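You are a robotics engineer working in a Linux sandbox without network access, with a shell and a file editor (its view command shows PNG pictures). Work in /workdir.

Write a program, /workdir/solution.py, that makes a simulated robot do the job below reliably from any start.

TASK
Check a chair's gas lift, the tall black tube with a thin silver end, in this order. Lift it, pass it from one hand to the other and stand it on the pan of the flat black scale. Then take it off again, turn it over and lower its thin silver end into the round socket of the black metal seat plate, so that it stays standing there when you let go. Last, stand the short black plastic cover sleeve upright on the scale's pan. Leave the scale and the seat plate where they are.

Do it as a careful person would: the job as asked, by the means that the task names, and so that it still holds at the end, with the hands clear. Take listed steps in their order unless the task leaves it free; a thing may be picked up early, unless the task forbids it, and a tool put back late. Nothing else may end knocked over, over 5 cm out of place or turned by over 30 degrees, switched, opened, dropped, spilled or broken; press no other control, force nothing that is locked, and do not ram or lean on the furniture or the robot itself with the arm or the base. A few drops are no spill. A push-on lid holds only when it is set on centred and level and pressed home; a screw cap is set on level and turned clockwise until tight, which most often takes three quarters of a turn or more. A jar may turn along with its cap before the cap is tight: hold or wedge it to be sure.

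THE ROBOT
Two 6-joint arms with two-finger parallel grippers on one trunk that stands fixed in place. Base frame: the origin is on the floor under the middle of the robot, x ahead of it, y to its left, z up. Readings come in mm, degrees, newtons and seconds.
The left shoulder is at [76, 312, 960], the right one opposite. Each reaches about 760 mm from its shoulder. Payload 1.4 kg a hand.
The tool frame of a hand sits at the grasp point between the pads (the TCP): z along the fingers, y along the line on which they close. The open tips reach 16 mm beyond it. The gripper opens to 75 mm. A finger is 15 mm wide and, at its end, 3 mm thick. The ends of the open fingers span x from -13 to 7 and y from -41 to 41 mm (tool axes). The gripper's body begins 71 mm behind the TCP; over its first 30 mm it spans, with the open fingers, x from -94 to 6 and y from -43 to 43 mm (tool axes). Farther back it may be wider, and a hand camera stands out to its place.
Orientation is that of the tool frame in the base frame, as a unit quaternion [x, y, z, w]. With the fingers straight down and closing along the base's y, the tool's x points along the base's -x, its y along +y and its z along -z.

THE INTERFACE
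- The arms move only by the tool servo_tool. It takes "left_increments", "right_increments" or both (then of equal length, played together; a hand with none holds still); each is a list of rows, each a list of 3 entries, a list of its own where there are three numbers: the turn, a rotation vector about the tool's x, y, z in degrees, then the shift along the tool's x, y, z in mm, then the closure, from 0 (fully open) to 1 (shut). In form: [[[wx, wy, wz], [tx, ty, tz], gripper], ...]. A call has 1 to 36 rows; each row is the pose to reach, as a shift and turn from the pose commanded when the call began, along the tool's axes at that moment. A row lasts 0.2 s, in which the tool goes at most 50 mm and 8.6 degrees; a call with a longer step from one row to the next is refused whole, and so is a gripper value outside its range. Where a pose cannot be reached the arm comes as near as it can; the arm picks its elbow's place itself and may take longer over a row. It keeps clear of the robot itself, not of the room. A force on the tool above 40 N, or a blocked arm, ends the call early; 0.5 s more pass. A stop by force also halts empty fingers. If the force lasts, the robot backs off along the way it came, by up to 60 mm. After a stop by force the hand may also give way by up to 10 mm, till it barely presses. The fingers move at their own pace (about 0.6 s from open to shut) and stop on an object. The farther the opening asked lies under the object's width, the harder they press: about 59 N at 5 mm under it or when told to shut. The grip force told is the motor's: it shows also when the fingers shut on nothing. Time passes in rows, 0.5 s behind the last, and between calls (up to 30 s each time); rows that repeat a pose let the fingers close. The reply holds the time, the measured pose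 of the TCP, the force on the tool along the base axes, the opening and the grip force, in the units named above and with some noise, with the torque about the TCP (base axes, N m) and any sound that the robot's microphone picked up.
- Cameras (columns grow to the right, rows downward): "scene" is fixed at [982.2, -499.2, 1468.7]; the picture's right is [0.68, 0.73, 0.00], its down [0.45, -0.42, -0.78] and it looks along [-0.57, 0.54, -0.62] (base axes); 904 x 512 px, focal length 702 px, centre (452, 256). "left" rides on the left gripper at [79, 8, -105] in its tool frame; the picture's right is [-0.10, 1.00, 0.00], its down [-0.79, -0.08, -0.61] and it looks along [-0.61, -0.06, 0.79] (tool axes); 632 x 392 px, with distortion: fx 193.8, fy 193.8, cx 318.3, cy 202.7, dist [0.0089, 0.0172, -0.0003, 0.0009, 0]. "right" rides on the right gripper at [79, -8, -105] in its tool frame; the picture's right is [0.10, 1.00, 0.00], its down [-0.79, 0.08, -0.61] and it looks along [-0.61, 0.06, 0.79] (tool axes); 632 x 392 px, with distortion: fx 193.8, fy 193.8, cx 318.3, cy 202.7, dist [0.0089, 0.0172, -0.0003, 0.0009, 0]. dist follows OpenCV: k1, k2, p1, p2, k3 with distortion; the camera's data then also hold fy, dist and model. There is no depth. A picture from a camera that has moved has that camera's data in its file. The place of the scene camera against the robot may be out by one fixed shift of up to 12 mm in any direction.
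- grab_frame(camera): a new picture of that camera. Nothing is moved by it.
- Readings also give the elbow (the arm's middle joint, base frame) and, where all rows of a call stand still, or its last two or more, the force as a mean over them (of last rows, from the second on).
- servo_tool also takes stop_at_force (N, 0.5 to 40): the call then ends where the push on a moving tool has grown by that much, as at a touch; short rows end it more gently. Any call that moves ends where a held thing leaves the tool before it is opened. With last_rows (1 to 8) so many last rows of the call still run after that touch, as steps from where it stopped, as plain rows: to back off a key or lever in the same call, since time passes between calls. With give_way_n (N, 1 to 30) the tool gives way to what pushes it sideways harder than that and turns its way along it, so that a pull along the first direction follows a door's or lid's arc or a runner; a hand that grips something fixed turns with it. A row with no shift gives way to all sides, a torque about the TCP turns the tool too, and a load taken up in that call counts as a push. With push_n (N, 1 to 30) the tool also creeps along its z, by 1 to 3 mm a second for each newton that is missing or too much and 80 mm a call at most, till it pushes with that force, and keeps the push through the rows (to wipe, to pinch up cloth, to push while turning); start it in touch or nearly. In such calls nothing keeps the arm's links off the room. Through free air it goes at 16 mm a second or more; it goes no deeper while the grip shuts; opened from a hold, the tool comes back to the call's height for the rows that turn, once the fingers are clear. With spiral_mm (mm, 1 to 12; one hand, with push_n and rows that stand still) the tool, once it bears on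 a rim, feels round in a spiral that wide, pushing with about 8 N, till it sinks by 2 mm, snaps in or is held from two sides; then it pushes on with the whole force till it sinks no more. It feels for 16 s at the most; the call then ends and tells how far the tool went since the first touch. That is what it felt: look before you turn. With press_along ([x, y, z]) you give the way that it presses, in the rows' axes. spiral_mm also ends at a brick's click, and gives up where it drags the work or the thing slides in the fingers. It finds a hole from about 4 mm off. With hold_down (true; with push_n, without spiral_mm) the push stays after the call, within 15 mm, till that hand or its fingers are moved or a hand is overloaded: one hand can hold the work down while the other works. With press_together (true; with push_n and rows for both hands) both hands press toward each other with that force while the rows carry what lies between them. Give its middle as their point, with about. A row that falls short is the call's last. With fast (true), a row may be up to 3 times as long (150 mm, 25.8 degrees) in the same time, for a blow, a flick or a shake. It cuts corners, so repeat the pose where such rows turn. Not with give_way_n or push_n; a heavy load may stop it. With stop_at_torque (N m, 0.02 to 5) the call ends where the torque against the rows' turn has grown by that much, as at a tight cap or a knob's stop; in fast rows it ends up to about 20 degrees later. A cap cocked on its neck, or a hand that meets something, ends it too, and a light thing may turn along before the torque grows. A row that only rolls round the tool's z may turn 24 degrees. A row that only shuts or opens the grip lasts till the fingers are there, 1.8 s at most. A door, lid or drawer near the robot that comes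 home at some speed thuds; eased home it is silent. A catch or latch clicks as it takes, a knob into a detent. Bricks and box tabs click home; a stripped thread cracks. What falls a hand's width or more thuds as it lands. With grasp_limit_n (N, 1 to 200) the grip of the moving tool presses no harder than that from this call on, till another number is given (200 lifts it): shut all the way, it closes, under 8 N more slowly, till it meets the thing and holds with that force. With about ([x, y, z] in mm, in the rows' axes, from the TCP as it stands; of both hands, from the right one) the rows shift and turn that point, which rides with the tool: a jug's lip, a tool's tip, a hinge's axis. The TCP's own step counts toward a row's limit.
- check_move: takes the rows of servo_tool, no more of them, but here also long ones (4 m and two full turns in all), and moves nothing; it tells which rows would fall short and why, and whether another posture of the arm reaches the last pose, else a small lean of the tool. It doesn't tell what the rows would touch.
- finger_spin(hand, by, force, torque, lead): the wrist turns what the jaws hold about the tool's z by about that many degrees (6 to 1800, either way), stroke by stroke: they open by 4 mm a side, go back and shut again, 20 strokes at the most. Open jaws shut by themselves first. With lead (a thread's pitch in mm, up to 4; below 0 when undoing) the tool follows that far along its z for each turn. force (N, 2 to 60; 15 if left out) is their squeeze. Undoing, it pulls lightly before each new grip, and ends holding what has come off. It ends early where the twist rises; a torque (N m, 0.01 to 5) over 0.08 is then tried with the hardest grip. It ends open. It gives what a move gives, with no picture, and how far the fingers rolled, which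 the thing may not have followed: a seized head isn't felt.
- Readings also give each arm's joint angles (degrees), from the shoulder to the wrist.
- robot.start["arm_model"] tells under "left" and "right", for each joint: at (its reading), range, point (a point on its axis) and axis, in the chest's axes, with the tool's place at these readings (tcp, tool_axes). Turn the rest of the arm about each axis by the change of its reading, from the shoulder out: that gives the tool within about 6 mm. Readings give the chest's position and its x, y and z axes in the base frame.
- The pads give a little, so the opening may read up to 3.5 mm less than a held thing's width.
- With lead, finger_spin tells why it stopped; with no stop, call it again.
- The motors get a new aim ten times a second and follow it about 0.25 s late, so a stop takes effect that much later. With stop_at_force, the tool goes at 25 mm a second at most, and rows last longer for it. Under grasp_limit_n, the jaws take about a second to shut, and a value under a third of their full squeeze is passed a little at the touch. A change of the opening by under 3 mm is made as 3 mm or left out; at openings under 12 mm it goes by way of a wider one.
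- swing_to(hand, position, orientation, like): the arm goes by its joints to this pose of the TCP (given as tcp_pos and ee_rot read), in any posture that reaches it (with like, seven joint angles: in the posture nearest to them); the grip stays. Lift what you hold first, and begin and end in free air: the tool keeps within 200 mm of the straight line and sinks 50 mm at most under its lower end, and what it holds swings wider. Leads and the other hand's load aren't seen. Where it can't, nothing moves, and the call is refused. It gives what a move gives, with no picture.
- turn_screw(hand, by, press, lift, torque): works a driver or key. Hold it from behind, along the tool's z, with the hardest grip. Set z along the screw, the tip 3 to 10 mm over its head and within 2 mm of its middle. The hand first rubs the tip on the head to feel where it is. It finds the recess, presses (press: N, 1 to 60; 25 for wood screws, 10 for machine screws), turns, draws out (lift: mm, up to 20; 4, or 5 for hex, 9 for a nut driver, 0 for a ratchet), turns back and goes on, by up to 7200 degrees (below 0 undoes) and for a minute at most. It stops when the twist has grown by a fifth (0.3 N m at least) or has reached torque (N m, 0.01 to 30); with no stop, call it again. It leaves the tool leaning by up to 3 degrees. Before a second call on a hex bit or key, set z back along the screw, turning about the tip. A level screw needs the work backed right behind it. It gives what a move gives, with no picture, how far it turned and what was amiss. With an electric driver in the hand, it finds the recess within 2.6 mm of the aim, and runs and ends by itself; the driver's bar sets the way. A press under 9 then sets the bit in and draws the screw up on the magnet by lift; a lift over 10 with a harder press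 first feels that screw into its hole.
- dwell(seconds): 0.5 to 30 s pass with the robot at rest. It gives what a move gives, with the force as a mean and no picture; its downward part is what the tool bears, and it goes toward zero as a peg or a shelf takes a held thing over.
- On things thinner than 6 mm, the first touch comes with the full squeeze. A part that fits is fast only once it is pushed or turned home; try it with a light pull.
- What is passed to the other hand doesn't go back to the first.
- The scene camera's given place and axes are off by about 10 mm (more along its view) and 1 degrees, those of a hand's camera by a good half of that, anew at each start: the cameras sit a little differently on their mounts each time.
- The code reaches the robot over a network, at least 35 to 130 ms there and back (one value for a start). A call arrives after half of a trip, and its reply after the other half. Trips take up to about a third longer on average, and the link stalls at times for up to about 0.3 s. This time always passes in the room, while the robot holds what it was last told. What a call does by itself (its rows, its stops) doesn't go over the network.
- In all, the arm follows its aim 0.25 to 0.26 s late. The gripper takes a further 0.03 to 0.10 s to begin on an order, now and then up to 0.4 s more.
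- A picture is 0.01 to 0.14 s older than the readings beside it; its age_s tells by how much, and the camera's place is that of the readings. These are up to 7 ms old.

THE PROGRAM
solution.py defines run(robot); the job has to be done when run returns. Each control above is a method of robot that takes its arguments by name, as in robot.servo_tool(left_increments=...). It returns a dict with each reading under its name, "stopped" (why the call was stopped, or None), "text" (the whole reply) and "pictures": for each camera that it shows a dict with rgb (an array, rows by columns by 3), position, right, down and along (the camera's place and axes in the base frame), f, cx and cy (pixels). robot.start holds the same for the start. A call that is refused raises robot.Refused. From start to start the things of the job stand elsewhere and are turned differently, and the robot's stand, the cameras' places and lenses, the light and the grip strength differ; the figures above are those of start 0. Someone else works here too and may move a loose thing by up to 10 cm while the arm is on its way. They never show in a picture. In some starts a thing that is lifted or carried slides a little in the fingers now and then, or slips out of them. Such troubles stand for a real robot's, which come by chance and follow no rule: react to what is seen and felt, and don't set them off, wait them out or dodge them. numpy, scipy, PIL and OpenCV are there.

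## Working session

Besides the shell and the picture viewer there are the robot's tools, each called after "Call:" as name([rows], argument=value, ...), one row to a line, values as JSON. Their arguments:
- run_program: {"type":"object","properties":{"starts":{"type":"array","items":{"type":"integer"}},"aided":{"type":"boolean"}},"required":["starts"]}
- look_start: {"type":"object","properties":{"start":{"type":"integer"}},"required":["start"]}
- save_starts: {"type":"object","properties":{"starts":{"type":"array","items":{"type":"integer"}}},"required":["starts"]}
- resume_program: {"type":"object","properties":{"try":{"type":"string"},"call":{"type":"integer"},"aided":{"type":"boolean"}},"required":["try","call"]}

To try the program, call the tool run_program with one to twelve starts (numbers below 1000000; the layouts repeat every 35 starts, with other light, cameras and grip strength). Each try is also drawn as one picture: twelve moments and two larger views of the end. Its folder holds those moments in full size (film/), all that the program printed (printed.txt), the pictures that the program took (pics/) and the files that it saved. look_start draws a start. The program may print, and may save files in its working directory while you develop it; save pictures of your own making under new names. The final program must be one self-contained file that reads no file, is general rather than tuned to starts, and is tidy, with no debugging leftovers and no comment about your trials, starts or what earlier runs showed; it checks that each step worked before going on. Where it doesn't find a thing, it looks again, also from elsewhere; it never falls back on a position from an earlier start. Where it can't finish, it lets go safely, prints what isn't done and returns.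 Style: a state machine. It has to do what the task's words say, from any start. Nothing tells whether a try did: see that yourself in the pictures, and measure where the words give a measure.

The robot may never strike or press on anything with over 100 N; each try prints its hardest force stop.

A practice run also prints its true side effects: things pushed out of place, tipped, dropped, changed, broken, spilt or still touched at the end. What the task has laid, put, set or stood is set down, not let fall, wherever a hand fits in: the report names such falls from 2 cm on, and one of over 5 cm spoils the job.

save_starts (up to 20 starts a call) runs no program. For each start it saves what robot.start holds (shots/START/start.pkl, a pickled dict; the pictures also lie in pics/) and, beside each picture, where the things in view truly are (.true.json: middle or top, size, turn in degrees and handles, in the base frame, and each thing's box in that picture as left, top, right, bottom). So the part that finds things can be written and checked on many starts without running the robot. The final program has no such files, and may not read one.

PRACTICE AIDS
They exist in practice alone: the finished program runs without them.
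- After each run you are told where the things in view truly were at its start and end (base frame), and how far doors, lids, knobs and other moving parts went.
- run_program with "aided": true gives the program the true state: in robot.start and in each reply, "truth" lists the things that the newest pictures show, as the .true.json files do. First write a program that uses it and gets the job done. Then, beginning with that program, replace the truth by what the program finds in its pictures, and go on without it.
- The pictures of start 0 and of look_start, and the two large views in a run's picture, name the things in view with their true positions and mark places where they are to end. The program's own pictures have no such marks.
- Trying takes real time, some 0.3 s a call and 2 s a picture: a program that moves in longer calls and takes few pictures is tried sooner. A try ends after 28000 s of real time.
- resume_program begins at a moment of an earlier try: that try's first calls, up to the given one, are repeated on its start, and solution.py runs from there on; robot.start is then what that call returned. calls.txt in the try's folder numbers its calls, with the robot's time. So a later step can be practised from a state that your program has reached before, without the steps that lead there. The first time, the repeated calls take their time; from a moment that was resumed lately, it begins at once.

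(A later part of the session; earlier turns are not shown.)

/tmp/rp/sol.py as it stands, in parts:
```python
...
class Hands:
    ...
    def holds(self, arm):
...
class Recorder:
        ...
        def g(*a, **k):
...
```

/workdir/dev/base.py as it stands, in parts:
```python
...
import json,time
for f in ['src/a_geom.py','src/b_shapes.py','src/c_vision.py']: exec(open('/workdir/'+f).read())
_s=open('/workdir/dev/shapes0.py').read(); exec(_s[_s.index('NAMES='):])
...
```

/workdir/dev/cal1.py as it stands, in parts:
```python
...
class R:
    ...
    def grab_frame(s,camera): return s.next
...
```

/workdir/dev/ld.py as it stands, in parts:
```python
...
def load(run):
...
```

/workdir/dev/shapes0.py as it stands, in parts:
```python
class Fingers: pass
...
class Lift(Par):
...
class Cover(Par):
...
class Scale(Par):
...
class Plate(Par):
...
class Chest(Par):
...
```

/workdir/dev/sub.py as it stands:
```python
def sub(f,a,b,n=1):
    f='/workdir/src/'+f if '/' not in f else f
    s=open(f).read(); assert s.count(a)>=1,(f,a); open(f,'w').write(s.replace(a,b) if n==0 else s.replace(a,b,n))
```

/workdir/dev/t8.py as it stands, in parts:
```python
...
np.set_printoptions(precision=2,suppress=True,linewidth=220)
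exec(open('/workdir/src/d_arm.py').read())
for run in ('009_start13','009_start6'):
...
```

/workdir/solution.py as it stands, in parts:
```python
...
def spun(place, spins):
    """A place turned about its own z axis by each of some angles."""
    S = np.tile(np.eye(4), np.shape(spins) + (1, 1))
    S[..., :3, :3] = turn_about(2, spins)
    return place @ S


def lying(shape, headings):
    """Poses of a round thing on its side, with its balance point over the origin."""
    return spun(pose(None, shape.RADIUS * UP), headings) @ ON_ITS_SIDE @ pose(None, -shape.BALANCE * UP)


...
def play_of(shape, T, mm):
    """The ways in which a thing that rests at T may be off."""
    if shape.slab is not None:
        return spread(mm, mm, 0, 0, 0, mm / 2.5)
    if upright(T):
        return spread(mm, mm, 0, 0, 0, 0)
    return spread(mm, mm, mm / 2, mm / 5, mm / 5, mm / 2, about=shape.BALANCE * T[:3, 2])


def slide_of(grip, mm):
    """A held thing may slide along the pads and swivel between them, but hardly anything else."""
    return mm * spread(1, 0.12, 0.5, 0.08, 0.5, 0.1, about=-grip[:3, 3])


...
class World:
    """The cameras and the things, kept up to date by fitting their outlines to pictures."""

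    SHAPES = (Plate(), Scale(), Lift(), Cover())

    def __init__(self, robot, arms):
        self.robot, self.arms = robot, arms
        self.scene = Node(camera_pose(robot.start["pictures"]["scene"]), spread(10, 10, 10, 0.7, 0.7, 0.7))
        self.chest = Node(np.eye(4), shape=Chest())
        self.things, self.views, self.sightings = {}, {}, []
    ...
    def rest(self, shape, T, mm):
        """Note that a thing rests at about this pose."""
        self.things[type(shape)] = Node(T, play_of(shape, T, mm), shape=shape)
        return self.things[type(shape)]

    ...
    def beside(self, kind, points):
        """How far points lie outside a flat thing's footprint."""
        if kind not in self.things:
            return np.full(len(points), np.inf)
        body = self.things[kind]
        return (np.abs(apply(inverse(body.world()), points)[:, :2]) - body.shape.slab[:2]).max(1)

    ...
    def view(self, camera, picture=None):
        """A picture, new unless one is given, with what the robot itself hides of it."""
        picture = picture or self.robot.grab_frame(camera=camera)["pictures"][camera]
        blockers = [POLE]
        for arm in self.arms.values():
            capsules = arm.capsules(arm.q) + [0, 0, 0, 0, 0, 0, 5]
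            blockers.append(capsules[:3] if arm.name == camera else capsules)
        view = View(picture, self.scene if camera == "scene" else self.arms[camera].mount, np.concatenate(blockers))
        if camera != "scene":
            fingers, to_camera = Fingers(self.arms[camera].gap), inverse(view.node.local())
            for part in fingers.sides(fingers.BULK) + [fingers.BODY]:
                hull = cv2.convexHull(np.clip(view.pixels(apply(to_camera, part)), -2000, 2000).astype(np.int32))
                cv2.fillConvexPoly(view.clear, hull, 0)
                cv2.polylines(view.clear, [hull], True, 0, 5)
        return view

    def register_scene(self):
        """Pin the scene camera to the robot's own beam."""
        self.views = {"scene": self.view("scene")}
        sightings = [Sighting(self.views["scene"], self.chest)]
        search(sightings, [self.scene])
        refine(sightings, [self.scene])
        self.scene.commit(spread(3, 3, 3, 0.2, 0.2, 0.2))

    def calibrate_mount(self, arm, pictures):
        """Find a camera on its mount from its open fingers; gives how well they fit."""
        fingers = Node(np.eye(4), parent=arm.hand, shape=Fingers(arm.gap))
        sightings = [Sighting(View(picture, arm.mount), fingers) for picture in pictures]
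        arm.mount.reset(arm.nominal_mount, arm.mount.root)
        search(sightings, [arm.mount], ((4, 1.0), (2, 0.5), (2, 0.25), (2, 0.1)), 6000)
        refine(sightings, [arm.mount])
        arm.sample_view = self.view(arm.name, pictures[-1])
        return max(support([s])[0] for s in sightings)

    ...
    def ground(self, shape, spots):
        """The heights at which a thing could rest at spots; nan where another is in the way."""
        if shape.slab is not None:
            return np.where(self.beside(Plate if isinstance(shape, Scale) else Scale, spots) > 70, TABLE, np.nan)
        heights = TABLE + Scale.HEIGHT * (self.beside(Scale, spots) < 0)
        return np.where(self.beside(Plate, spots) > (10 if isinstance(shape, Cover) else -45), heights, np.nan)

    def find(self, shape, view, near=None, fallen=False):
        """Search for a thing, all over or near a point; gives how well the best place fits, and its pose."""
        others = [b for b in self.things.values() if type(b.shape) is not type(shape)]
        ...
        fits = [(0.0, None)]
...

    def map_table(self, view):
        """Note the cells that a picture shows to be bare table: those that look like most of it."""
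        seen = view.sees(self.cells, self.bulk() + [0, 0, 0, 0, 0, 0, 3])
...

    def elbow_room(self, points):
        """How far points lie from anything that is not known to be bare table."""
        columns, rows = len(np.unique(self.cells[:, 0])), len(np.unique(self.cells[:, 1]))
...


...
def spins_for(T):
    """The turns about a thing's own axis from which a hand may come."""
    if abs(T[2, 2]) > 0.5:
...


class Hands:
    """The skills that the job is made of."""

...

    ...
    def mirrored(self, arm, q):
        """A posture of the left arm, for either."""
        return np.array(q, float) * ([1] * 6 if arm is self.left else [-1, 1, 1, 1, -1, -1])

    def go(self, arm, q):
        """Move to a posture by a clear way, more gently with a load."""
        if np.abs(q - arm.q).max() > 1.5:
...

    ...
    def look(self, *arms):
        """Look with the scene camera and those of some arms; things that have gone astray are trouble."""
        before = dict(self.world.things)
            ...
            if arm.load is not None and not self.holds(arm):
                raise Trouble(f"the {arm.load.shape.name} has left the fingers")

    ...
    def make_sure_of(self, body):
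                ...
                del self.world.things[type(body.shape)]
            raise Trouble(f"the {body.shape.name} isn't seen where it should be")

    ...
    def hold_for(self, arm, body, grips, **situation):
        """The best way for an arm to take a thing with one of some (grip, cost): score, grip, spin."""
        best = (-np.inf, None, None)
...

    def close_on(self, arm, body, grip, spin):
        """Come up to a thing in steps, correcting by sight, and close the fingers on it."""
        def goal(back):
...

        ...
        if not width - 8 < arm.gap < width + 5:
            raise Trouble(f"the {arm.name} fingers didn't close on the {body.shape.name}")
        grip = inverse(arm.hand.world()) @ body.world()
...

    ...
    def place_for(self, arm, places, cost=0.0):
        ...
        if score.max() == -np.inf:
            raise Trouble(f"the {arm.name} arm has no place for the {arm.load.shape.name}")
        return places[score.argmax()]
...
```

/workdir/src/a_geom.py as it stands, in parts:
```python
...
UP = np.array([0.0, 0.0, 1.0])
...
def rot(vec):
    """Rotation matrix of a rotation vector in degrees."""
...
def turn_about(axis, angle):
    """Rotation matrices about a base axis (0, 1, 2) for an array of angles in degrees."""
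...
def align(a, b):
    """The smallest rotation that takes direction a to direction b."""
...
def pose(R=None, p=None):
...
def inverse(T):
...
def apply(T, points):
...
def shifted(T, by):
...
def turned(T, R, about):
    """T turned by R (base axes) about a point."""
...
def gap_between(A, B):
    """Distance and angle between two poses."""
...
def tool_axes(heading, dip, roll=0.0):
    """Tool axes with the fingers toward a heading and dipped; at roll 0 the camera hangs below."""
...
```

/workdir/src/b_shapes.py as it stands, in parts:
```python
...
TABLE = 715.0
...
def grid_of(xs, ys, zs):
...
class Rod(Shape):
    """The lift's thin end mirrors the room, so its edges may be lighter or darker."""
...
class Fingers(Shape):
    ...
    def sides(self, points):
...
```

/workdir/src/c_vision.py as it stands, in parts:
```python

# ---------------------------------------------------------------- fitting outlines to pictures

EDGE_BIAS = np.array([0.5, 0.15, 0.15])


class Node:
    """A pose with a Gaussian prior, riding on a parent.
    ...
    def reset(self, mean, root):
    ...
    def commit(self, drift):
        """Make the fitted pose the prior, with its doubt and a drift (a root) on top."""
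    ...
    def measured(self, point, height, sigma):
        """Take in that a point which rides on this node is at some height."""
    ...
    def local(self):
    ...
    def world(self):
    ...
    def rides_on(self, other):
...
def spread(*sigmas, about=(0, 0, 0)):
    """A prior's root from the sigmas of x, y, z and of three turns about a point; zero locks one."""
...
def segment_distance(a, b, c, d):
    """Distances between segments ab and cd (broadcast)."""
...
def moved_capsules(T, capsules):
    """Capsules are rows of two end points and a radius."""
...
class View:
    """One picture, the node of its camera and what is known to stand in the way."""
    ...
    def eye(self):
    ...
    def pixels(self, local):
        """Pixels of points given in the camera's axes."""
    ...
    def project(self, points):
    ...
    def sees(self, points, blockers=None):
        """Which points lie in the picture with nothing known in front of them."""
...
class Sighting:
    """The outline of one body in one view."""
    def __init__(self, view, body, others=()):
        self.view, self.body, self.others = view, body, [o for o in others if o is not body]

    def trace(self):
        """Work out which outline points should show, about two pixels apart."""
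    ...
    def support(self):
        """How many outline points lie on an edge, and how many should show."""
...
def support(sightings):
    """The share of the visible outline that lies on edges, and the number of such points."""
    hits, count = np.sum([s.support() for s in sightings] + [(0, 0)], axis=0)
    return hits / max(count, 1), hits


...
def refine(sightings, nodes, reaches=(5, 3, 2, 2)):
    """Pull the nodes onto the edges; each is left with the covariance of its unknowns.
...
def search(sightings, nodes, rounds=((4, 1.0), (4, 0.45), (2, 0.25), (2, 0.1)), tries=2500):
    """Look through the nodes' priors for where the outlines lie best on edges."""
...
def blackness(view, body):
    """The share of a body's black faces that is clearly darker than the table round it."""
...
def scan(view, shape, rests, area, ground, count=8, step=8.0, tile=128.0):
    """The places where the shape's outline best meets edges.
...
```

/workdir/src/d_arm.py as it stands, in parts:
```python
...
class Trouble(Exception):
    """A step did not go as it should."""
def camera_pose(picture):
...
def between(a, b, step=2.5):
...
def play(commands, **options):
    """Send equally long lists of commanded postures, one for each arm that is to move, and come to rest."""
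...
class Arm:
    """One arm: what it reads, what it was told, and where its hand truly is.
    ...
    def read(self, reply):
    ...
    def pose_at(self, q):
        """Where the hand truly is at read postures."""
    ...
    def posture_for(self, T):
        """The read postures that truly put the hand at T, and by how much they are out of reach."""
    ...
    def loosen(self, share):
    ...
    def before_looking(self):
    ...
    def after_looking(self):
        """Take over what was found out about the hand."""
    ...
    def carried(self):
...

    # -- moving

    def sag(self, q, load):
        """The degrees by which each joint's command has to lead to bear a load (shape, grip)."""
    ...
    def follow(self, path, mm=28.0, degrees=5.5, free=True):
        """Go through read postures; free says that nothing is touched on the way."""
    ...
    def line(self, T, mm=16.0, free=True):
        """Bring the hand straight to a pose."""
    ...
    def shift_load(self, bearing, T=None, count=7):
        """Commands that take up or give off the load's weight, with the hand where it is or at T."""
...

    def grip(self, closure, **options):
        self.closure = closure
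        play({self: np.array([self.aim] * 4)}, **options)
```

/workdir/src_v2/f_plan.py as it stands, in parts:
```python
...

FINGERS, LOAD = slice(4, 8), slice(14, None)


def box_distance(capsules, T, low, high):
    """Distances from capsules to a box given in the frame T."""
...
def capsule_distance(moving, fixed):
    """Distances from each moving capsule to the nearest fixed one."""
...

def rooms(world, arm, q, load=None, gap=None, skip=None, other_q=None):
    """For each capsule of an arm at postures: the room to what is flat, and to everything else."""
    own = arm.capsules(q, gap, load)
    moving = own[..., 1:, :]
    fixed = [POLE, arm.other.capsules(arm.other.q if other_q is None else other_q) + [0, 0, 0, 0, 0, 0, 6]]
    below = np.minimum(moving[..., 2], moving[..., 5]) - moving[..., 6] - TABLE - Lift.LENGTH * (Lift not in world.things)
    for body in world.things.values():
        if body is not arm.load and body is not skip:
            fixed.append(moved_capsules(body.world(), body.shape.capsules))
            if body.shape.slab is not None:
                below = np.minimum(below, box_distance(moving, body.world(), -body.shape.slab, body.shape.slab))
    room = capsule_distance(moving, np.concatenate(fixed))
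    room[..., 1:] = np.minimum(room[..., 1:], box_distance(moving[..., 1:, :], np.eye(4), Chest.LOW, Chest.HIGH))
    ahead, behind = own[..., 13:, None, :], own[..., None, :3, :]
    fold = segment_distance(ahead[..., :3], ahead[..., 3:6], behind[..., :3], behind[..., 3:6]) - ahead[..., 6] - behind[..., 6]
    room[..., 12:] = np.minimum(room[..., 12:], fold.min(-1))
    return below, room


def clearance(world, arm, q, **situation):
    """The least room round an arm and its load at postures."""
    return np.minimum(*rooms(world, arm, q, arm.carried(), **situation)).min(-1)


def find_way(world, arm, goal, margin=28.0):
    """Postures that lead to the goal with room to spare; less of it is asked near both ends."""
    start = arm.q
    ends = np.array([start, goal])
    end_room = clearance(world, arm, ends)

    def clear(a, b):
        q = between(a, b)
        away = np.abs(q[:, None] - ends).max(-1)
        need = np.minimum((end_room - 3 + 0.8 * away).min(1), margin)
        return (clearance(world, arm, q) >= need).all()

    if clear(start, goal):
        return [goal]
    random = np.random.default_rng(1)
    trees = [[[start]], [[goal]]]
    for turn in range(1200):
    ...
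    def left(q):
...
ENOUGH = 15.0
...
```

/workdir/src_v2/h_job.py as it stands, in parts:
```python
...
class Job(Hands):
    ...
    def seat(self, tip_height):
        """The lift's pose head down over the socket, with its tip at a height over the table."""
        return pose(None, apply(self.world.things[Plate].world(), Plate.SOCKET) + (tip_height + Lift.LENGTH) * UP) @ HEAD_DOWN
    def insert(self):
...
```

```bash
cd /workdir; cat > src/e_world.py <<'EOF'


# ---------------------------------------------------------------- what stands where

AREA = (220, 988, -768, 640)
POLE = np.array([[0, 0, 860, 0, 0, 1600, 35.0]])
HALF_TURN, HEAD_DOWN, ON_ITS_SIDE = (pose(rot(turn)) for turn in ([0, 0, 180], [180, 0, 0], [0, 90, 0]))
NO_CAPSULES = np.zeros((0, 7))
PLAIN, LIKELY = 0.62, 0.45


def spun(place, spins):
    """A place turned about its own z axis by each of some angles."""
    S = np.tile(np.eye(4), np.shape(spins) + (1, 1))
    S[..., :3, :3] = turn_about(2, spins)
    return place @ S


def lying(shape, headings):
    """Poses of a round thing on its side, with its balance point over the origin."""
    return spun(pose(None, shape.RADIUS * UP), headings) @ ON_ITS_SIDE @ pose(None, -shape.BALANCE * UP)


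def upright(T):
    return abs(T[2, 2]) > 0.9


def along(T, heights):
    """Points on the axis of a thing at poses T."""
    return T[..., None, :3, 3] + np.asarray(heights, float)[:, None] * T[..., None, :3, 2]


def slide_of(grip, mm):
    """A held thing may slide along the pads and swivel between them, but hardly anything else."""
    tight = min(mm, 4)
    return spread(mm, 0.12 * tight, 0.5 * mm, 0.08 * tight, 0.5 * mm, 0.1 * tight, about=-grip[:3, 3])


def unsure(body):
    return np.abs(body.root).max() > 3


class World:
    """The cameras and the things, kept up to date by fitting their outlines to pictures."""

    SHAPES = (Plate(), Scale(), Lift(), Cover())

    def __init__(self, robot, arms):
        self.robot, self.arms = robot, arms
        self.scene = Node(camera_pose(robot.start["pictures"]["scene"]), spread(10, 10, 10, 0.7, 0.7, 0.7))
        self.chest = Node(np.eye(4), shape=Chest())
        self.things, self.views, self.sightings = {}, {}, []
        xs, ys = np.arange(AREA[0], AREA[1], 10), np.arange(AREA[2], AREA[3], 10)
        self.cells = grid_of(xs, ys, [TABLE])
        self.bare, self.room = np.zeros((len(ys), len(xs)), bool), np.zeros((len(ys) + 2, len(xs) + 2))

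    def rest(self, shape, T, mm):
        """Note that a thing rests at about this pose."""
        self.things[type(shape)] = Node(T, self.play_of(shape, T, mm), shape=shape)
        return self.things[type(shape)]

    def forget(self, body):
        del self.things[type(body.shape)]

    def missing(self):
        return [shape for shape in self.SHAPES if type(shape) not in self.things]

    def play_of(self, shape, T, mm):
        """The ways in which a thing that rests at T may be off."""
        if shape.slab is not None:
            return spread(mm, mm, 0, 0, 0, mm / 2.5)
        if upright(T):
            return spread(mm, mm, 0, 0, 0, 0)
        axis = along(T, np.linspace(0, 1.7, 6) * shape.BALANCE)
        propped = mm * (min(self.beside(Scale, axis).min(), self.beside(Plate, axis).min()) < 0)
        return spread(mm, mm, propped, propped / 2, propped / 2, mm / 2, about=shape.BALANCE * T[:3, 2])

    def bulk(self, but=None):
        return np.concatenate([NO_CAPSULES] + [moved_capsules(body.world(), body.shape.capsules)
                                               for body in self.things.values() if body is not but])

    def beside(self, kind, points):
        """How far points lie outside a flat thing's footprint."""
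        if kind not in self.things:
            return np.full(len(points), np.inf)
        body = self.things[kind]
        return (np.abs(apply(inverse(body.world()), points)[:, :2]) - body.shape.slab[:2]).max(1)

    def seat(self, tip_height=Plate.FLOOR_HEIGHT):
        """The lift's pose head down over the socket, with its tip at a height over the table."""
        return pose(None, apply(self.things[Plate].world(), Plate.SOCKET) + (tip_height + Lift.LENGTH) * UP) @ HEAD_DOWN

    def tip(self):
        """Where the lift's tip is, from the point of the table under the socket."""
        return apply(self.things[Lift].world(), Lift.LENGTH * UP) - apply(self.things[Plate].world(), Plate.SOCKET)

    def in_socket(self):
        return self.things[Lift].parent is None and np.linalg.norm(self.tip() - Plate.FLOOR_HEIGHT * UP) < 8

    def on_pan(self, body):
        T = inverse(self.things[Scale].world()) @ body.world()
        inside = np.abs(T[:3, 3] - Scale.PAN) < np.r_[Scale.PAN_SIZE / 2 - body.shape.RADIUS + 3, 5]
        return body.parent is None and T[2, 2] > 0.9 and inside.all()

    # -- pictures

    def view(self, camera, picture=None):
        """A picture, new unless one is given, with what the robot itself hides of it."""
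        picture = picture or self.robot.grab_frame(camera=camera)["pictures"][camera]
        blockers = [POLE]
        for arm in self.arms.values():
            capsules = arm.capsules(arm.q) + [0, 0, 0, 0, 0, 0, 5]
            blockers.append(capsules[:3] if arm.name == camera else capsules)
        view = View(picture, self.scene if camera == "scene" else self.arms[camera].mount, np.concatenate(blockers))
        if camera != "scene":
            fingers, to_camera = Fingers(self.arms[camera].gap), inverse(view.node.local())
            for part in fingers.sides(fingers.BULK) + [fingers.BODY]:
                hull = cv2.convexHull(np.clip(view.pixels(apply(to_camera, part)), -2000, 2000).astype(np.int32))
                cv2.fillConvexPoly(view.clear, hull, 0)
                cv2.polylines(view.clear, [hull], True, 0, 5)
        return view

    def register_scene(self):
        """Pin the scene camera to the robot's own beam."""
        self.views = {"scene": self.view("scene")}
        sightings = [Sighting(self.views["scene"], self.chest)]
        search(sightings, [self.scene])
        refine(sightings, [self.scene])
        self.scene.commit(spread(3, 3, 3, 0.2, 0.2, 0.2))

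    def calibrate_mount(self, arm, pictures):
        """Find a camera on its mount from its open fingers; gives how well they fit."""
        fingers = Node(np.eye(4), parent=arm.hand, shape=Fingers(arm.gap))
        sightings = [Sighting(View(picture, arm.mount), fingers) for picture in pictures]
        arm.mount.reset(arm.nominal_mount, arm.mount.root)
        search(sightings, [arm.mount], ((4, 1.0), (2, 0.5), (2, 0.25), (2, 0.1)), 6000)
        refine(sightings, [arm.mount])
        arm.sample_view = self.view(arm.name, pictures[-1])
        return max(hits / count for hits, count in (support([s]) for s in sightings))

    def look(self, *cameras):
        """Take pictures and bring the hands and the things into line with them; gives what has been moved."""
        for arm in self.arms.values():
            if arm.load is not None:
                arm.load.commit(slide_of(arm.load.local(), min(0.3 + np.abs(arm.q - arm.seen_at).max() / 3, 4)))
            arm.before_looking()
        self.views = {camera: self.view(camera) for camera in ("scene",) + cameras}
        moved = self.follow_up([self.views["scene"]])
        self.fit()
        more = self.follow_up(list(self.views.values())) if cameras else []
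        if self.reconsider() or more:
            self.fit()
        return moved + more

    def sightings_of(self, body, views=None):
        others = [b for b in self.things.values() if type(b.shape) is not type(body.shape)]
        return [Sighting(view, body, others) for view in views or self.views.values()]

    def fit(self):
        bodies = list(self.things.values())
        self.sightings = [s for body in bodies for s in self.sightings_of(body)]
        self.sightings = [s for s in self.sightings + self.sightings_of(self.chest, [self.views["scene"]]) if s.trace() > 6]
        loose = [body for body in bodies if body.parent is None and unsure(body)]
        for body in loose:
            search([s for s in self.sightings if s.body is body and s.view.node is self.scene], [body])
        unplaced = [arm.hand for arm in self.arms.values()]
        for arm in sorted(self.arms.values(), key=lambda a: a.load is not None):
            unplaced.remove(arm.hand)
            own = [s for s in self.sightings if (s.body.rides_on(arm.hand) or s.view.node.rides_on(arm.hand))
                   and not any(s.body.rides_on(hand) for hand in unplaced)]
            if own:
                anchors = [s for s in self.sightings if s.body in loose and s.view.node is self.scene]
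                search(own + anchors, [arm.hand] + loose + [body for body in bodies if body is arm.load], WIDE_SEARCH, 5000)
        refine(self.sightings, [self.scene] + [arm.hand for arm in self.arms.values()] + bodies)
        self.scene.commit(spread(0.3, 0.3, 0.3, 0.02, 0.02, 0.02))
        for arm in self.arms.values():
            arm.after_looking()
        for body in bodies:
            body.commit(self.play_of(body.shape, body.local(), 0.4) if body.parent is None else slide_of(body.local(), 0.1))

    def shown(self, body, view):
        """The share of a thing's outline that a picture bears out; None where too little of it should show."""
        hits, count = support(self.sightings_of(body, [view]))
        return hits / count if count > 30 else None

    def confirms(self, body, camera=None):
        """Whether one of the last pictures, or a camera's, clearly shows the thing where it is taken to be."""
        return any((self.shown(body, view) or 0) > 0.55 for name, view in self.views.items() if camera in (None, name))

    def follow_up(self, views):
        """Find again what none of the pictures shows in its place; gives what has been moved."""
        moved = []
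        for body in list(self.things.values()):
            T, shape = body.world(), body.shape
            shares = {view: share for view in views if (share := self.shown(body, view)) is not None}
            astray = shares and max(shares.values()) < (0.35 if shape.slab is None else 0.65)
            if astray and body.parent is None and T[2, 2] > -0.9 and not unsure(body):
                places = [self.find(shape, view, apply(T, shape.BALANCE * UP), not upright(T))[1] for view in shares]
                fit, place = max(((self.rating(Node(P, shape=shape), views), P) for P in places), key=lambda f: f[0])
                if fit > max(0.5, self.rating(body, views) + 0.2):
                    moved.append(self.rest(shape, place, 4).shape)
        return moved

    def reconsider(self):
        """Try whether a load has slid far in the fingers, or a flat thing lies the other way round."""
        changed = False
        for body in self.things.values():
            if body.parent is not None:
                rival = Node(body.local(), slide_of(body.local(), 16), body.parent, body.shape)
                search(self.sightings_of(rival), [rival], WIDE_SEARCH)
                refine(self.sightings_of(rival), [rival])
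                root = slide_of(rival.local(), 2)
            elif body.shape.slab is not None:
                rival, root = Node(body.local() @ HALF_TURN, shape=body.shape), body.root
            else:
                continue
            if (support(self.sightings_of(rival)) - support(self.sightings_of(body))) @ [1, -0.5] > 8:
                body.reset(rival.local(), root)
                changed = True
        return changed

    # -- searching

    def rating(self, body, views):
        """The share of an outline that lies on edges; less where little of it shows or it isn't black."""
        sightings = self.sightings_of(body, views)
        if isinstance(body.shape, Lift) and not upright(body.world()):
            sightings += [Sighting(s.view, Node(body.world(), shape=Rod()), s.others) for s in sightings]
        hits, count = support(sightings)
        dark = 1.0 if isinstance(body.shape, Scale) else min(1.0, 0.3 + max(blackness(view, body) for view in views))
        return hits / (count + 25) * dark

    def ground(self, shape, spots):
        """The heights at which a thing could rest at spots; nan where another is in the way."""
        if shape.slab is not None:
            return np.where(self.beside(Plate if isinstance(shape, Scale) else Scale, spots) > 70, TABLE, np.nan)
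        heights = TABLE + Scale.HEIGHT * (self.beside(Scale, spots) < 0)
        return np.where(self.beside(Plate, spots) > (10 if isinstance(shape, Cover) else -45), heights, np.nan)

    def find(self, shape, view, near=None, fallen=False):
        """Search for a thing, all over or near a point; gives how well the best place fits, and its pose."""
        area = AREA if near is None else (near[0] - 128, near[0] + 127, near[1] - 128, near[1] + 127)
        two_ways = shape.slab is not None or fallen
        rests = lying(shape, np.arange(0, 180, 8)) if fallen else spun(np.eye(4), np.arange(0, 180 if two_ways else 1, 6))
        fits = [(0.0, np.eye(4))]
        for T in scan(view, shape, rests, area, lambda spots: self.ground(shape, spots)):
            middle = apply(T, shape.BALANCE * UP * fallen)
            for start in (T, turned(T, HALF_TURN[:3, :3], middle))[:1 + two_ways]:
                body = Node(start, np.c_[self.play_of(shape, start, 9), spread(0, 0, 3, 0, 0, 0)], shape=shape)
                sighting = self.sightings_of(body, [view])
                if fallen:
                    search(sighting, [body], tries=800)
                refine(sighting, [body], (6, 4, 2))
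                fits.append((self.rating(body, [view]), shifted(body.world(), -3 * body.z[-1] * UP)))
        return max(fits, key=lambda fit: fit[0])

    def seek(self, shape, view):
        """Search a picture for a thing that may stand, lie or sit in the socket."""
        fits = [self.find(shape, view)]
        if isinstance(shape, Lift) and Plate in self.things:
            fits.append((self.rating(Node(self.seat(), shape=shape), [view]), self.seat()))
        if shape.slab is None and max(fit for fit, _ in fits) < 0.75:
            fits.append(self.find(shape, view, fallen=True))
        return max(fits, key=lambda fit: fit[0])

    # -- the table

    def map_table(self, view):
        """Note the cells that a picture shows to be bare table: those that look like most of it."""
        beside = np.minimum(self.beside(Scale, self.cells), self.beside(Plate, self.cells))
        seen = view.sees(self.cells, self.bulk() + [0, 0, 0, 0, 0, 0, 3]) & (beside > 0)
        seen &= apply(inverse(self.things[Scale].world()), self.cells)[:, 1] > -Scale.slab[1]
        near = seen & (beside < 150)
        if near.sum() > 80:
            colours = np.log(cv2.blur(view.rgb, (3, 3))[view.index(view.project(self.cells))] + 8.0)
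            off = colours - np.median(colours[near], axis=0)
            bright = off.mean(1)
            alike = (np.abs(bright + 0.1) < 0.45) & (np.abs(off - bright[:, None]).max(1) < 0.08)
            self.bare |= (seen & alike).reshape(self.bare.shape)
            self.room = 10 * cv2.distanceTransform(np.pad(cv2.medianBlur(self.bare.astype(np.uint8), 3), 1), cv2.DIST_L2, 5) - 5

    def elbow_room(self, points):
        """How far points lie from anything that is not known to be bare table."""
        index = np.rint((points[..., :2] - self.cells[0, :2]) / 10).astype(int) + 1
        index = np.clip(index, 0, np.array(self.room.shape[::-1]) - 1)
        return self.room[index[..., 1], index[..., 0]]
EOF
python3 - <<'EOF'
import sys; sys.path.insert(0,'dev')
from sub import sub
sub('c_vision.py','''    """The share of the visible outline that lies on edges, and the number of such points."""
    hits, count = np.sum([s.support() for s in sightings] + [(0, 0)], axis=0)
    return hits / max(count, 1), hits
''','''    """How many points of some outlines lie on edges, and how many should show."""
    return np.sum([s.support() for s in sightings], axis=0)
''')
sub('c_vision.py','''        self.view, self.body, self.others = view, body, [o for o in others if o is not body]''','''        self.view, self.body, self.others = view, body, others''')
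sub('c_vision.py','''EDGE_BIAS = np.array([0.5, 0.15, 0.15])
''','''EDGE_BIAS = np.array([0.5, 0.15, 0.15])
WIDE_SEARCH = ((7, 1.1), (4, 0.7), (4, 0.35), (2, 0.2), (2, 0.08))
''')
sub('d_arm.py','''    def grip(self, closure, **options):
        self.closure = closure
        play({self: np.array([self.aim] * 4)}, **options)
''','''    def wait(self, rows, **options):
        play({self: np.array([self.aim] * rows)}, **options)

    def grip(self, closure, **options):
        self.closure = closure
        self.wait(4, **options)
''')
EOF
python3 --version; grep -n "def \|class " dev/shapes0.py; sed -n '/^def draw/,$p' dev/shapes0.py; cat dev/base.py
```

```text
Python 3.13.15
1:class Fingers: pass
2:class Par:
3:    def __init__(s,**k): s.p=dict(k)
4:class Lift(Par):
6:    def outline(s,eye):
9:class Cover(Par):
11:    def outline(s,eye):
13:class Scale(Par):
15:    def outline(s,eye):
18:class Plate(Par):
20:    def outline(s,eye):
28:class Chest(Par):
30:    def outline(s,eye):
35:def campose(p): return pose(Rotation.from_matrix(np.c_[p['right'],p['down'],p['along']]).as_matrix(),p['position'])
36:def truth(s):
44:def draw(view,sightings,z=2,g=.7,box=None):
def draw(view,sightings,z=2,g=.7,box=None):
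    a=cv2.resize(((view.rgb/255.)**g*255).astype(np.uint8),None,fx=z,fy=z,interpolation=cv2.INTER_CUBIC)
    for s in sightings:
        if s.view is view:
            s.measure(2)
            for u,e,c in zip(s.uv,s.edge,s.clarity):
                ok=np.linalg.norm(u-e)<1 and c>.25
                cv2.circle(a,tuple(((u+.5)*z*16-8).astype(int)),12,(0,255,0) if ok else (255,0,0),-1,cv2.LINE_AA,4)
    return a if box is None else a[box[1]*z:box[3]*z,box[0]*z:box[2]*z]
from ld import *
import json,time
for f in ['src/a_geom.py','src/b_shapes.py','src/c_vision.py']: exec(open('/workdir/'+f).read())
_s=open('/workdir/dev/shapes0.py').read(); exec(_s[_s.index('NAMES='):])
SH=dict(lift=Lift(),cover=Cover(),scale=Scale(),plate=Plate())
def start(st): return pickle.load(open(f'/workdir/shots/{st}/start.pkl','rb'))
def armcaps(d):
    caps=[]
    for h in('left','right'):
        k=Kinematics(d['arm_model'][h],np.array(d['chest position'])); a,b,c,w,_,T=k.chain(k.posture(d[h+'_joint angles']))
        caps+=[[*a-[0,0,80],*a,50],[*a,*b,45],[*b,*c,50],[*c,*w,60],[*w,*T[:3,3],70]]
    return np.array(caps+[[0,0,900,0,0,1500,35]])
```

```bash
cd /workdir; python3 - <<'EOF'
s=open('src/f_plan.py').read()
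head=s[:s.index('def rooms(')]
body='''def rooms(world, arm, q, load=None, gap=None, skip=None, other_q=None):
    """For each capsule of an arm at postures: the room to what is flat, and to everything else."""
    own = arm.capsules(q, gap, load)
    moving = own[..., 1:, :]
    fixed = [POLE, arm.other.capsules(arm.other.q if other_q is None else other_q) + [0, 0, 0, 0, 0, 0, 6]]
    below = np.minimum(moving[..., 2], moving[..., 5]) - moving[..., 6] - TABLE
    for body in world.things.values():
        if body is not arm.load and body is not skip:
            fixed.append(moved_capsules(body.world(), body.shape.capsules))
            if body.shape.slab is not None:
                below = np.minimum(below, box_distance(moving, body.world(), -body.shape.slab, body.shape.slab))
    room = capsule_distance(moving, np.concatenate(fixed))
    room[..., 1:] = np.minimum(room[..., 1:], box_distance(moving[..., 1:, :], np.eye(4), Chest.LOW, Chest.HIGH))
    ahead, behind = own[..., 13:, None, :], own[..., None, :3, :]
    fold = segment_distance(ahead[..., :3], ahead[..., 3:6], behind[..., :3], behind[..., 3:6]) - ahead[..., 6] - behind[..., 6]
    room[..., 12:] = np.minimum(room[..., 12:], fold.min(-1))
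    return below, room


def clearance(world, arm, q):
    """The least room round an arm and its load at postures."""
    return np.minimum(*rooms(world, arm, q, arm.carried())).min(-1)


def headroom(world, arm, q):
    """How far an arm and its load stay from what may stand where the table isn't known to be bare."""
    capsules = arm.capsules(q, load=arm.carried())[..., 3:, :]
    ends = capsules[..., :6].reshape(capsules.shape[:-1] + (2, 3))
    if Lift in world.things:
        room = np.maximum(ends[..., 2] - TABLE - CLUTTER_HEIGHT, world.elbow_room(ends))
    else:
        room = ends[..., 2] - TABLE - Lift.LENGTH
    return (room.min(-1) - capsules[..., 6]).min(-1)


def find_way(world, arm, goal):
    """Postures that lead to the goal with room to spare; less of it is asked near both ends."""
    def room_at(q):
        return np.stack([clearance(world, arm, q), headroom(world, arm, q)], -1)

    def clear(a, b):
        q = between(a, b)
        away = np.abs(q[:, None] - ends).max(-1)
        need = (end_room - 3 + away[..., None] * [0.8, 1.5]).min(1)
        return (room_at(q) >= np.minimum(need, margins)).all()

    ends = np.array([arm.q, goal])
    end_room = room_at(ends)
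    for margins in ((28, 10), (22, -np.inf), (12, -np.inf)):
        way = [goal] if clear(arm.q, goal) else detour(arm, goal, clear)
        if way:
            return way
    raise Trouble(f"the {arm.name} arm finds no clear way")


def detour(arm, goal, clear, turns=700):
    """Grow trees of postures from both ends until they meet, and cut the way's corners."""
    random, start = np.random.default_rng(1), arm.q
    trees = [[[start]], [[goal]]]
    for turn in range(turns):
        grown, facing = trees[turn % 2], trees[1 - turn % 2]
        aim = start + random.uniform() * (goal - start) + random.normal(size=6) * min(8 + turn / 10, 50)
        aim = np.clip(aim, arm.kin.low + 8, arm.kin.high - 8)
        branch = min(grown, key=lambda b: np.abs(b[-1] - aim).sum())
        aim = branch[-1] + (aim - branch[-1]) * min(1, random.uniform(8, 30) / np.abs(aim - branch[-1]).max())
        if ease_of(arm, aim, arm.carried()) < 4 or not clear(branch[-1], aim):
            continue
        grown.append(branch + [aim])
        other = min(facing, key=lambda b: np.abs(b[-1] - aim).sum())
        if clear(aim, other[-1]):
            way = grown[-1] + other[::-1] if turn % 2 == 0 else other + grown[-1][::-1]
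            kept = [0]
            while kept[-1] < len(way) - 1:
                last = kept[-1]
                kept.append(next(k for k in range(len(way) - 1, last, -1) if k == last + 1 or clear(way[last], way[k])))
            return [way[k] for k in kept[1:]]
    return None


def grip_of(height, dip, depth=0.0, flipped=False):
    """The pose in the tool frame of an upright round thing, taken with dipped fingers.

    The grasp point is at a height and a depth beyond the thing's axis; flipped gives the grip
    that has dipped fingers when the thing is upside down."""
    R = (HEAD_DOWN[:3, :3] if flipped else np.eye(3)) @ tool_axes(0.0, dip)
    return inverse(pose(R, [depth, 0, height]))


def raised(T, mm):
    T = np.array(T)
    T[..., 2, 3] += mm
    return T


def backed(T, mm):
    return T @ pose(None, [0, 0, -mm])


def ease_of(arm, q, load=None):
    """The degrees left to a joint limit, a straight elbow or a wrist that lines up two joints."""
    bend = q[..., 2] + 90 - arm.kin.crank
    slack = np.minimum(arm.kin.slack(q), arm.kin.slack(q + arm.sag(q, load)))
    return np.min([slack, 78 - np.abs(q[..., 4]), (bend + 2) / 3], axis=0)


def ease(arm, T, load=None):
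    """How easy tool poses are; below zero they are out of reach."""
    q, short = arm.posture_for(T)
    return np.minimum(ease_of(arm, q, load) - short / 2, ENOUGH)


def rate(world, arm, stages, cost=0.0, most=1200, **situation):
    """Score ways of doing something; each stage is (tool poses, load), with one pose for each way.

    The score is the least ease or half the least room, up to ENOUGH, less the cost. The fingers
    and the load need less room, and the load may rest on what is flat."""
    score = np.min([ease(arm, T, load) for T, load in stages], axis=0)
    order = np.argsort(np.where(score > 0, cost - score, np.inf))[:most]
    for T, load in stages:
        below, room = rooms(world, arm, arm.posture_for(T[order])[0], load, **situation)
        below[:, FINGERS] *= 4
        below[:, LOAD] += 100
        room[:, FINGERS] *= 1.5
        room[:, LOAD] *= 2
        score[order] = np.minimum(score[order], np.minimum(below, room).min(-1) / 2)
    return np.where((score > 0) & np.isin(np.arange(len(score)), order), score - cost, -np.inf)


def strain(arm, T):
    """A small cost that favours straight wrists and short moves."""
    q = arm.posture_for(T)[0]
    return 0.03 * np.abs(q[..., 4]) + 0.01 * np.abs(q - arm.q).max(-1)


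def lookout(world, arm, points, other_q):
    """A posture from which an arm's camera sees points well, across the scene camera's line of sight."""
    random, count, middle = np.random.default_rng(1), 8000, points.mean(0)
    heading, dip = random.uniform(-180, 180, count), random.uniform(12, 70, count)
    sight, distance = tool_axes(heading, dip)[..., 2], random.uniform(200, 600, count)
    T = np.tile(np.eye(4), (count, 1, 1))
    T[:, :3, :3] = tool_axes(heading + random.uniform(-40, 40, count), dip + random.uniform(5, 40, count))
    eyes = middle - distance[:, None] * sight
    T[:, :3, 3] = eyes - T[:, :3, :3] @ arm.mount.local()[:3, 3]
    easy = ease(arm, T) > 8
    T, eyes, heading, distance = T[easy], eyes[easy], heading[easy], distance[easy]
    q = arm.posture_for(T)[0]
    other = arm.other.capsules(other_q, load=arm.other.carried())
    below, room = rooms(world, arm, q, other_q=other_q)
    room = np.min([below - 20, room, capsule_distance(arm.capsules(q)[:, 1:], other) - 25], axis=(0, 2))
    local = np.einsum("nji,nkj->nki", (T @ arm.mount.local())[:, :3, :3], points - eyes[:, None])
    seen = arm.sample_view.clear[arm.sample_view.index(arm.sample_view.pixels(local))] > 0
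    blockers = np.r_[other[:14], world.bulk(arm.other.load)]
    blockers = blockers[(segment_distance(points[:, None], points[:, None], blockers[:, :3], blockers[:, 3:6]) > blockers[:, 6]).all(0)]
    gaps = segment_distance(eyes[:, None, None], points[None, :, None], blockers[:, :3], blockers[:, 3:6]) - blockers[:, 6]
    score = (seen & (gaps.min(-1) > 8)).mean(1) ** 2 / (distance + 150) * (room > 32) * (headroom(world, arm, q) > 12)
    score *= 0.25 + np.abs(np.sin(np.radians(heading) - np.arctan2(*(middle - world.scene.world()[:3, 3])[1::-1])))
    return q[(score * (1 - np.abs(q - arm.q).max(-1) / 900)).argmax()] if score.any() else None
'''
head=head.replace("FINGERS, LOAD = slice(4, 8), slice(14, None)\n","FINGERS, LOAD = slice(4, 8), slice(14, None)\nCLUTTER_HEIGHT, ENOUGH = 110.0, 15.0\n")
open('src/f_plan.py','w').write(head+body)
EOF
cat > src/g_hands.py <<'EOF'


# ---------------------------------------------------------------- taking and putting

SPINS, LEANS = np.arange(-180, 180, 3.0), np.array([0, -6, 6, -12, 12.0])
STANDOFF, HOVER = 70.0, 45.0


def spins_for(T):
    """The turns about a thing's own axis from which a hand may come."""
    if upright(T):
        return SPINS
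    down = T[:3, :3].T @ -UP
    return np.degrees(np.arctan2(down[1], down[0])) + np.r_[LEANS, -20, 20, -28, 28]


def levelled(shape, T):
    """The nearest pose in which a thing truly stands or lies, and the point that it is turned about."""
    if upright(T):
        return turned(T, align(T[:3, 2], UP * np.sign(T[2, 2])), T[:3, 3]), T[:3, 3]
    middle = apply(T, shape.BALANCE * UP)
    return turned(T, align(T[:3, 2], T[:3, 2] * [1, 1, 0]), middle), middle


class Hands:
    """The skills that the job is made of."""

    PARKED = np.array([42, -15, 0, 85, 0, 0.0])

    def __init__(self, robot):
        self.robot = robot
        self.left, self.right = Arm(robot, "left"), Arm(robot, "right")
        self.left.other, self.right.other = self.right, self.left
        self.arms = (self.left, self.right)
        self.world = World(robot, {arm.name: arm for arm in self.arms})

    def mirrored(self, arm, q):
        """A posture of the left arm, for either."""
        return np.array(q, float) * ([1] * 6 if arm is self.left else [-1, 1, 1, 1, -1, -1])

    def go(self, arm, q):
        """Move to a posture by a clear way, more gently with a load."""
        if np.abs(q - arm.q).max() > 1.5:
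            arm.follow(find_way(self.world, arm, q), *((32.0, 6.0) if arm.load is None else (24.0, 4.5)))

    def park(self, arm):
        self.go(arm, self.mirrored(arm, self.PARKED))

    def draw_back(self, arm):
        """Take a hand, with what it holds, straight away from what it is close to."""
        here = arm.hand.world()
        moves = [raised(here, HOVER), raised(backed(here, HOVER / 2), HOVER / 2)]
        for T in [backed(here, STANDOFF), backed(here, HOVER)] * (arm.load is None) + moves:
            room = clearance(self.world, arm, np.array([arm.q, arm.posture_for(T)[0]]))
            if ease(arm, T, arm.carried()) > -3 and room[1] > min(room[0] - 3, 5):
                return arm.line(T)

    # -- looking

    def look(self, *arms):
        """Look with the scene camera and those of some arms; things that have gone astray are trouble."""
        for arm in self.arms:
            if arm.load is not None and not arm.holds():
                raise Trouble(f"the {arm.load.shape.name} has left the fingers")
        moved = self.world.look(*(arm.name for arm in arms))
        if moved:
            raise Trouble(f"the {moved[0].name} has been moved")

    def sight(self, body, arm, *watchers):
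        """Look, and look again with an open mind, until an arm's camera bears out where a thing is."""
        for doubt in (0, 2.5, 4):
            if doubt:
                arm.loosen(doubt)
                if body.parent is not None:
                    body.commit(slide_of(body.local(), 4 * doubt))
            self.look(arm, *watchers)
            blind = self.world.shown(body, self.world.views[arm.name]) is None
            if self.world.confirms(body, None if blind or body.parent is not None else arm.name):
                return
        if body.parent is None:
            self.world.forget(body)
        raise Trouble(f"the {body.shape.name} isn't seen where it should be")

    def watch(self, arm, points, other_q):
        """Bring an arm's camera to where it sees points, out of the way of a posture of the other arm."""
        q = lookout(self.world, arm, points, other_q)
        if q is not None:
            self.go(arm, q)

    # -- taking

    def hold_for(self, arm, body, grips):
        """The best way for an arm to take a thing with one of some (grip, cost): score, grip, spin."""
        best, spins = (-np.inf, None, None), spins_for(body.world())
        for grip, cost in sorted(grips, key=lambda g: g[1]):
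            if ENOUGH - cost > best[0]:
                T = spun(body.world(), spins) @ inverse(grip)
                stages = [(T, None), (backed(T, STANDOFF), None), (raised(backed(T, 10), HOVER), (body.shape, grip))]
                score = rate(self.world, arm, stages, cost + strain(arm, T), gap=75, skip=body,
                             other_q=self.mirrored(arm.other, self.PARKED))
                best = max(best, (score.max(), grip, spins[score.argmax()]), key=lambda hold: hold[0])
        return best

    def close_on(self, arm, body, grip, spin):
        """Come up to a thing in steps, correcting by sight, and close the fingers on it."""
        def goal(back):
            return arm.pose_at(arm.posture_for(backed(spun(body.world(), spin) @ inverse(grip), back))[0])

        width = 2 * (Lift.ROD if inverse(grip)[2, 3] > Lift.TUBE else body.shape.RADIUS)
        watchers = [arm.other] * (body.parent is not None)
        above = raised(goal(STANDOFF), HOVER)
        if not watchers and gap_between(arm.hand.world(), above)[0] > 100 and ease(arm, above) > 2:
            if clearance(self.world, arm, arm.posture_for(above)[0]) > 25:
                self.go(arm, arm.posture_for(above)[0])
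                self.look(arm)
        self.go(arm, arm.posture_for(goal(STANDOFF))[0])
        for back in (STANDOFF, 32.0, 0.0):
            if back < STANDOFF:
                arm.line(goal(back), free=back > 0)
            self.sight(body, arm, *watchers)
            for _ in range(3):
                off = apply(inverse(goal(back)), arm.hand.world()[:3, 3])
                if abs(off[1]) > np.clip((75 - width) / 6, 1.3, 3.5) or np.linalg.norm(off) > (4 if back == 0 else 8):
                    arm.line(goal(back), 8.0, free=back > 0)
        arm.grip(1.0, grasp_limit_n=body.shape.SQUEEZE)
        if not width - 9 < arm.gap < width + 5:
            raise Trouble(f"the {arm.name} fingers didn't close on the {body.shape.name}")
        grip = inverse(arm.hand.world()) @ body.world()
        grip = turned(grip, align(grip[:3, 2], grip[:3, 2] * [1, 0, 1]), apply(grip, inverse(grip)[2, 3] * UP))
        grip[1, 3] = 0
        body.parent, arm.load = arm.hand, body
        body.reset(grip, slide_of(grip, 2.0))

    def take(self, arm, body, grip, spin):
        self.park(arm.other)
        self.close_on(arm, body, grip, spin)
        play({arm: arm.shift_load(1.0)})
        arm.line(raised(arm.hand.world(), HOVER))
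        self.sight(body, arm)

    # -- putting

    def place_for(self, arm, places, cost):
        """The best of some places for what an arm holds."""
        T, load = places @ inverse(arm.load.local()), arm.carried()
        stages = [(T, load), (raised(T, HOVER), load), (backed(T, STANDOFF), None)]
        score = rate(self.world, arm, stages, cost + strain(arm, T), gap=75)
        if not np.isfinite(score).any():
            raise Trouble(f"the {arm.name} arm has no place for the {arm.load.shape.name}")
        return places[score.argmax()]

    def put(self, arm, place):
        """Set what an arm holds down at a place, let go and draw back; gives the thing at rest."""
        body = arm.load
        self.go(arm, arm.posture_for(raised(place @ inverse(body.local()), HOVER))[0])
        self.sight(body, arm)
        arm.line(raised(place @ inverse(body.local()), 14))
        self.look(arm)
        self.touch_down(arm, place)
        height = levelled(body.shape, place)[1][2]
        arm.hand.measured(levelled(body.shape, body.world())[1], height, 1.5)
        arm.after_looking()
        self.look(arm)
        T, point = levelled(body.shape, body.world())
        if gap_between(T, body.world())[1] > 3:
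            arm.line(T @ inverse(body.local()), 6.0, free=False)
        return self.let_go(arm, raised(T, height - point[2]), 5)

    def touch_down(self, arm, place, depths=(9, 18, 28, 40)):
        """Lower a load onto a place until something bears it, and leave its weight to that."""
        body = arm.load
        for depth in depths:
            T = raised(place @ inverse(body.local()), -depth)
            arm.line(T, 7.0, free=False)
            if arm.hand.world()[2, 3] > T[2, 3] + 5:
                reached = shifted(place, levelled(body.shape, body.world())[1] - levelled(body.shape, place)[1])
                return play({arm: arm.shift_load(0.0, raised(reached @ inverse(body.local()), -1.5))})
        raise Trouble(f"nothing bears the {body.shape.name}")

    def let_go(self, arm, T, mm):
        """Open the fingers on a thing that rests within some mm of T, draw back and see that it stays."""
        shape, arm.load = arm.load.shape, None
        body = self.world.rest(shape, T, mm)
        arm.grip(0.0)
        arm.loosen(0.8)
        arm.line(backed(arm.hand.world(), STANDOFF))
        self.sight(body, arm)
        return body
EOF
python3 - <<'EOF'
import sys; sys.path.insert(0,'/workdir/dev')
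from sub import sub
sub('d_arm.py','''    # -- moving
''','''    def holds(self):
        return self.closure > 0 and self.gap > 12

    # -- moving
''')
EOF
```

```text
(no output)
```

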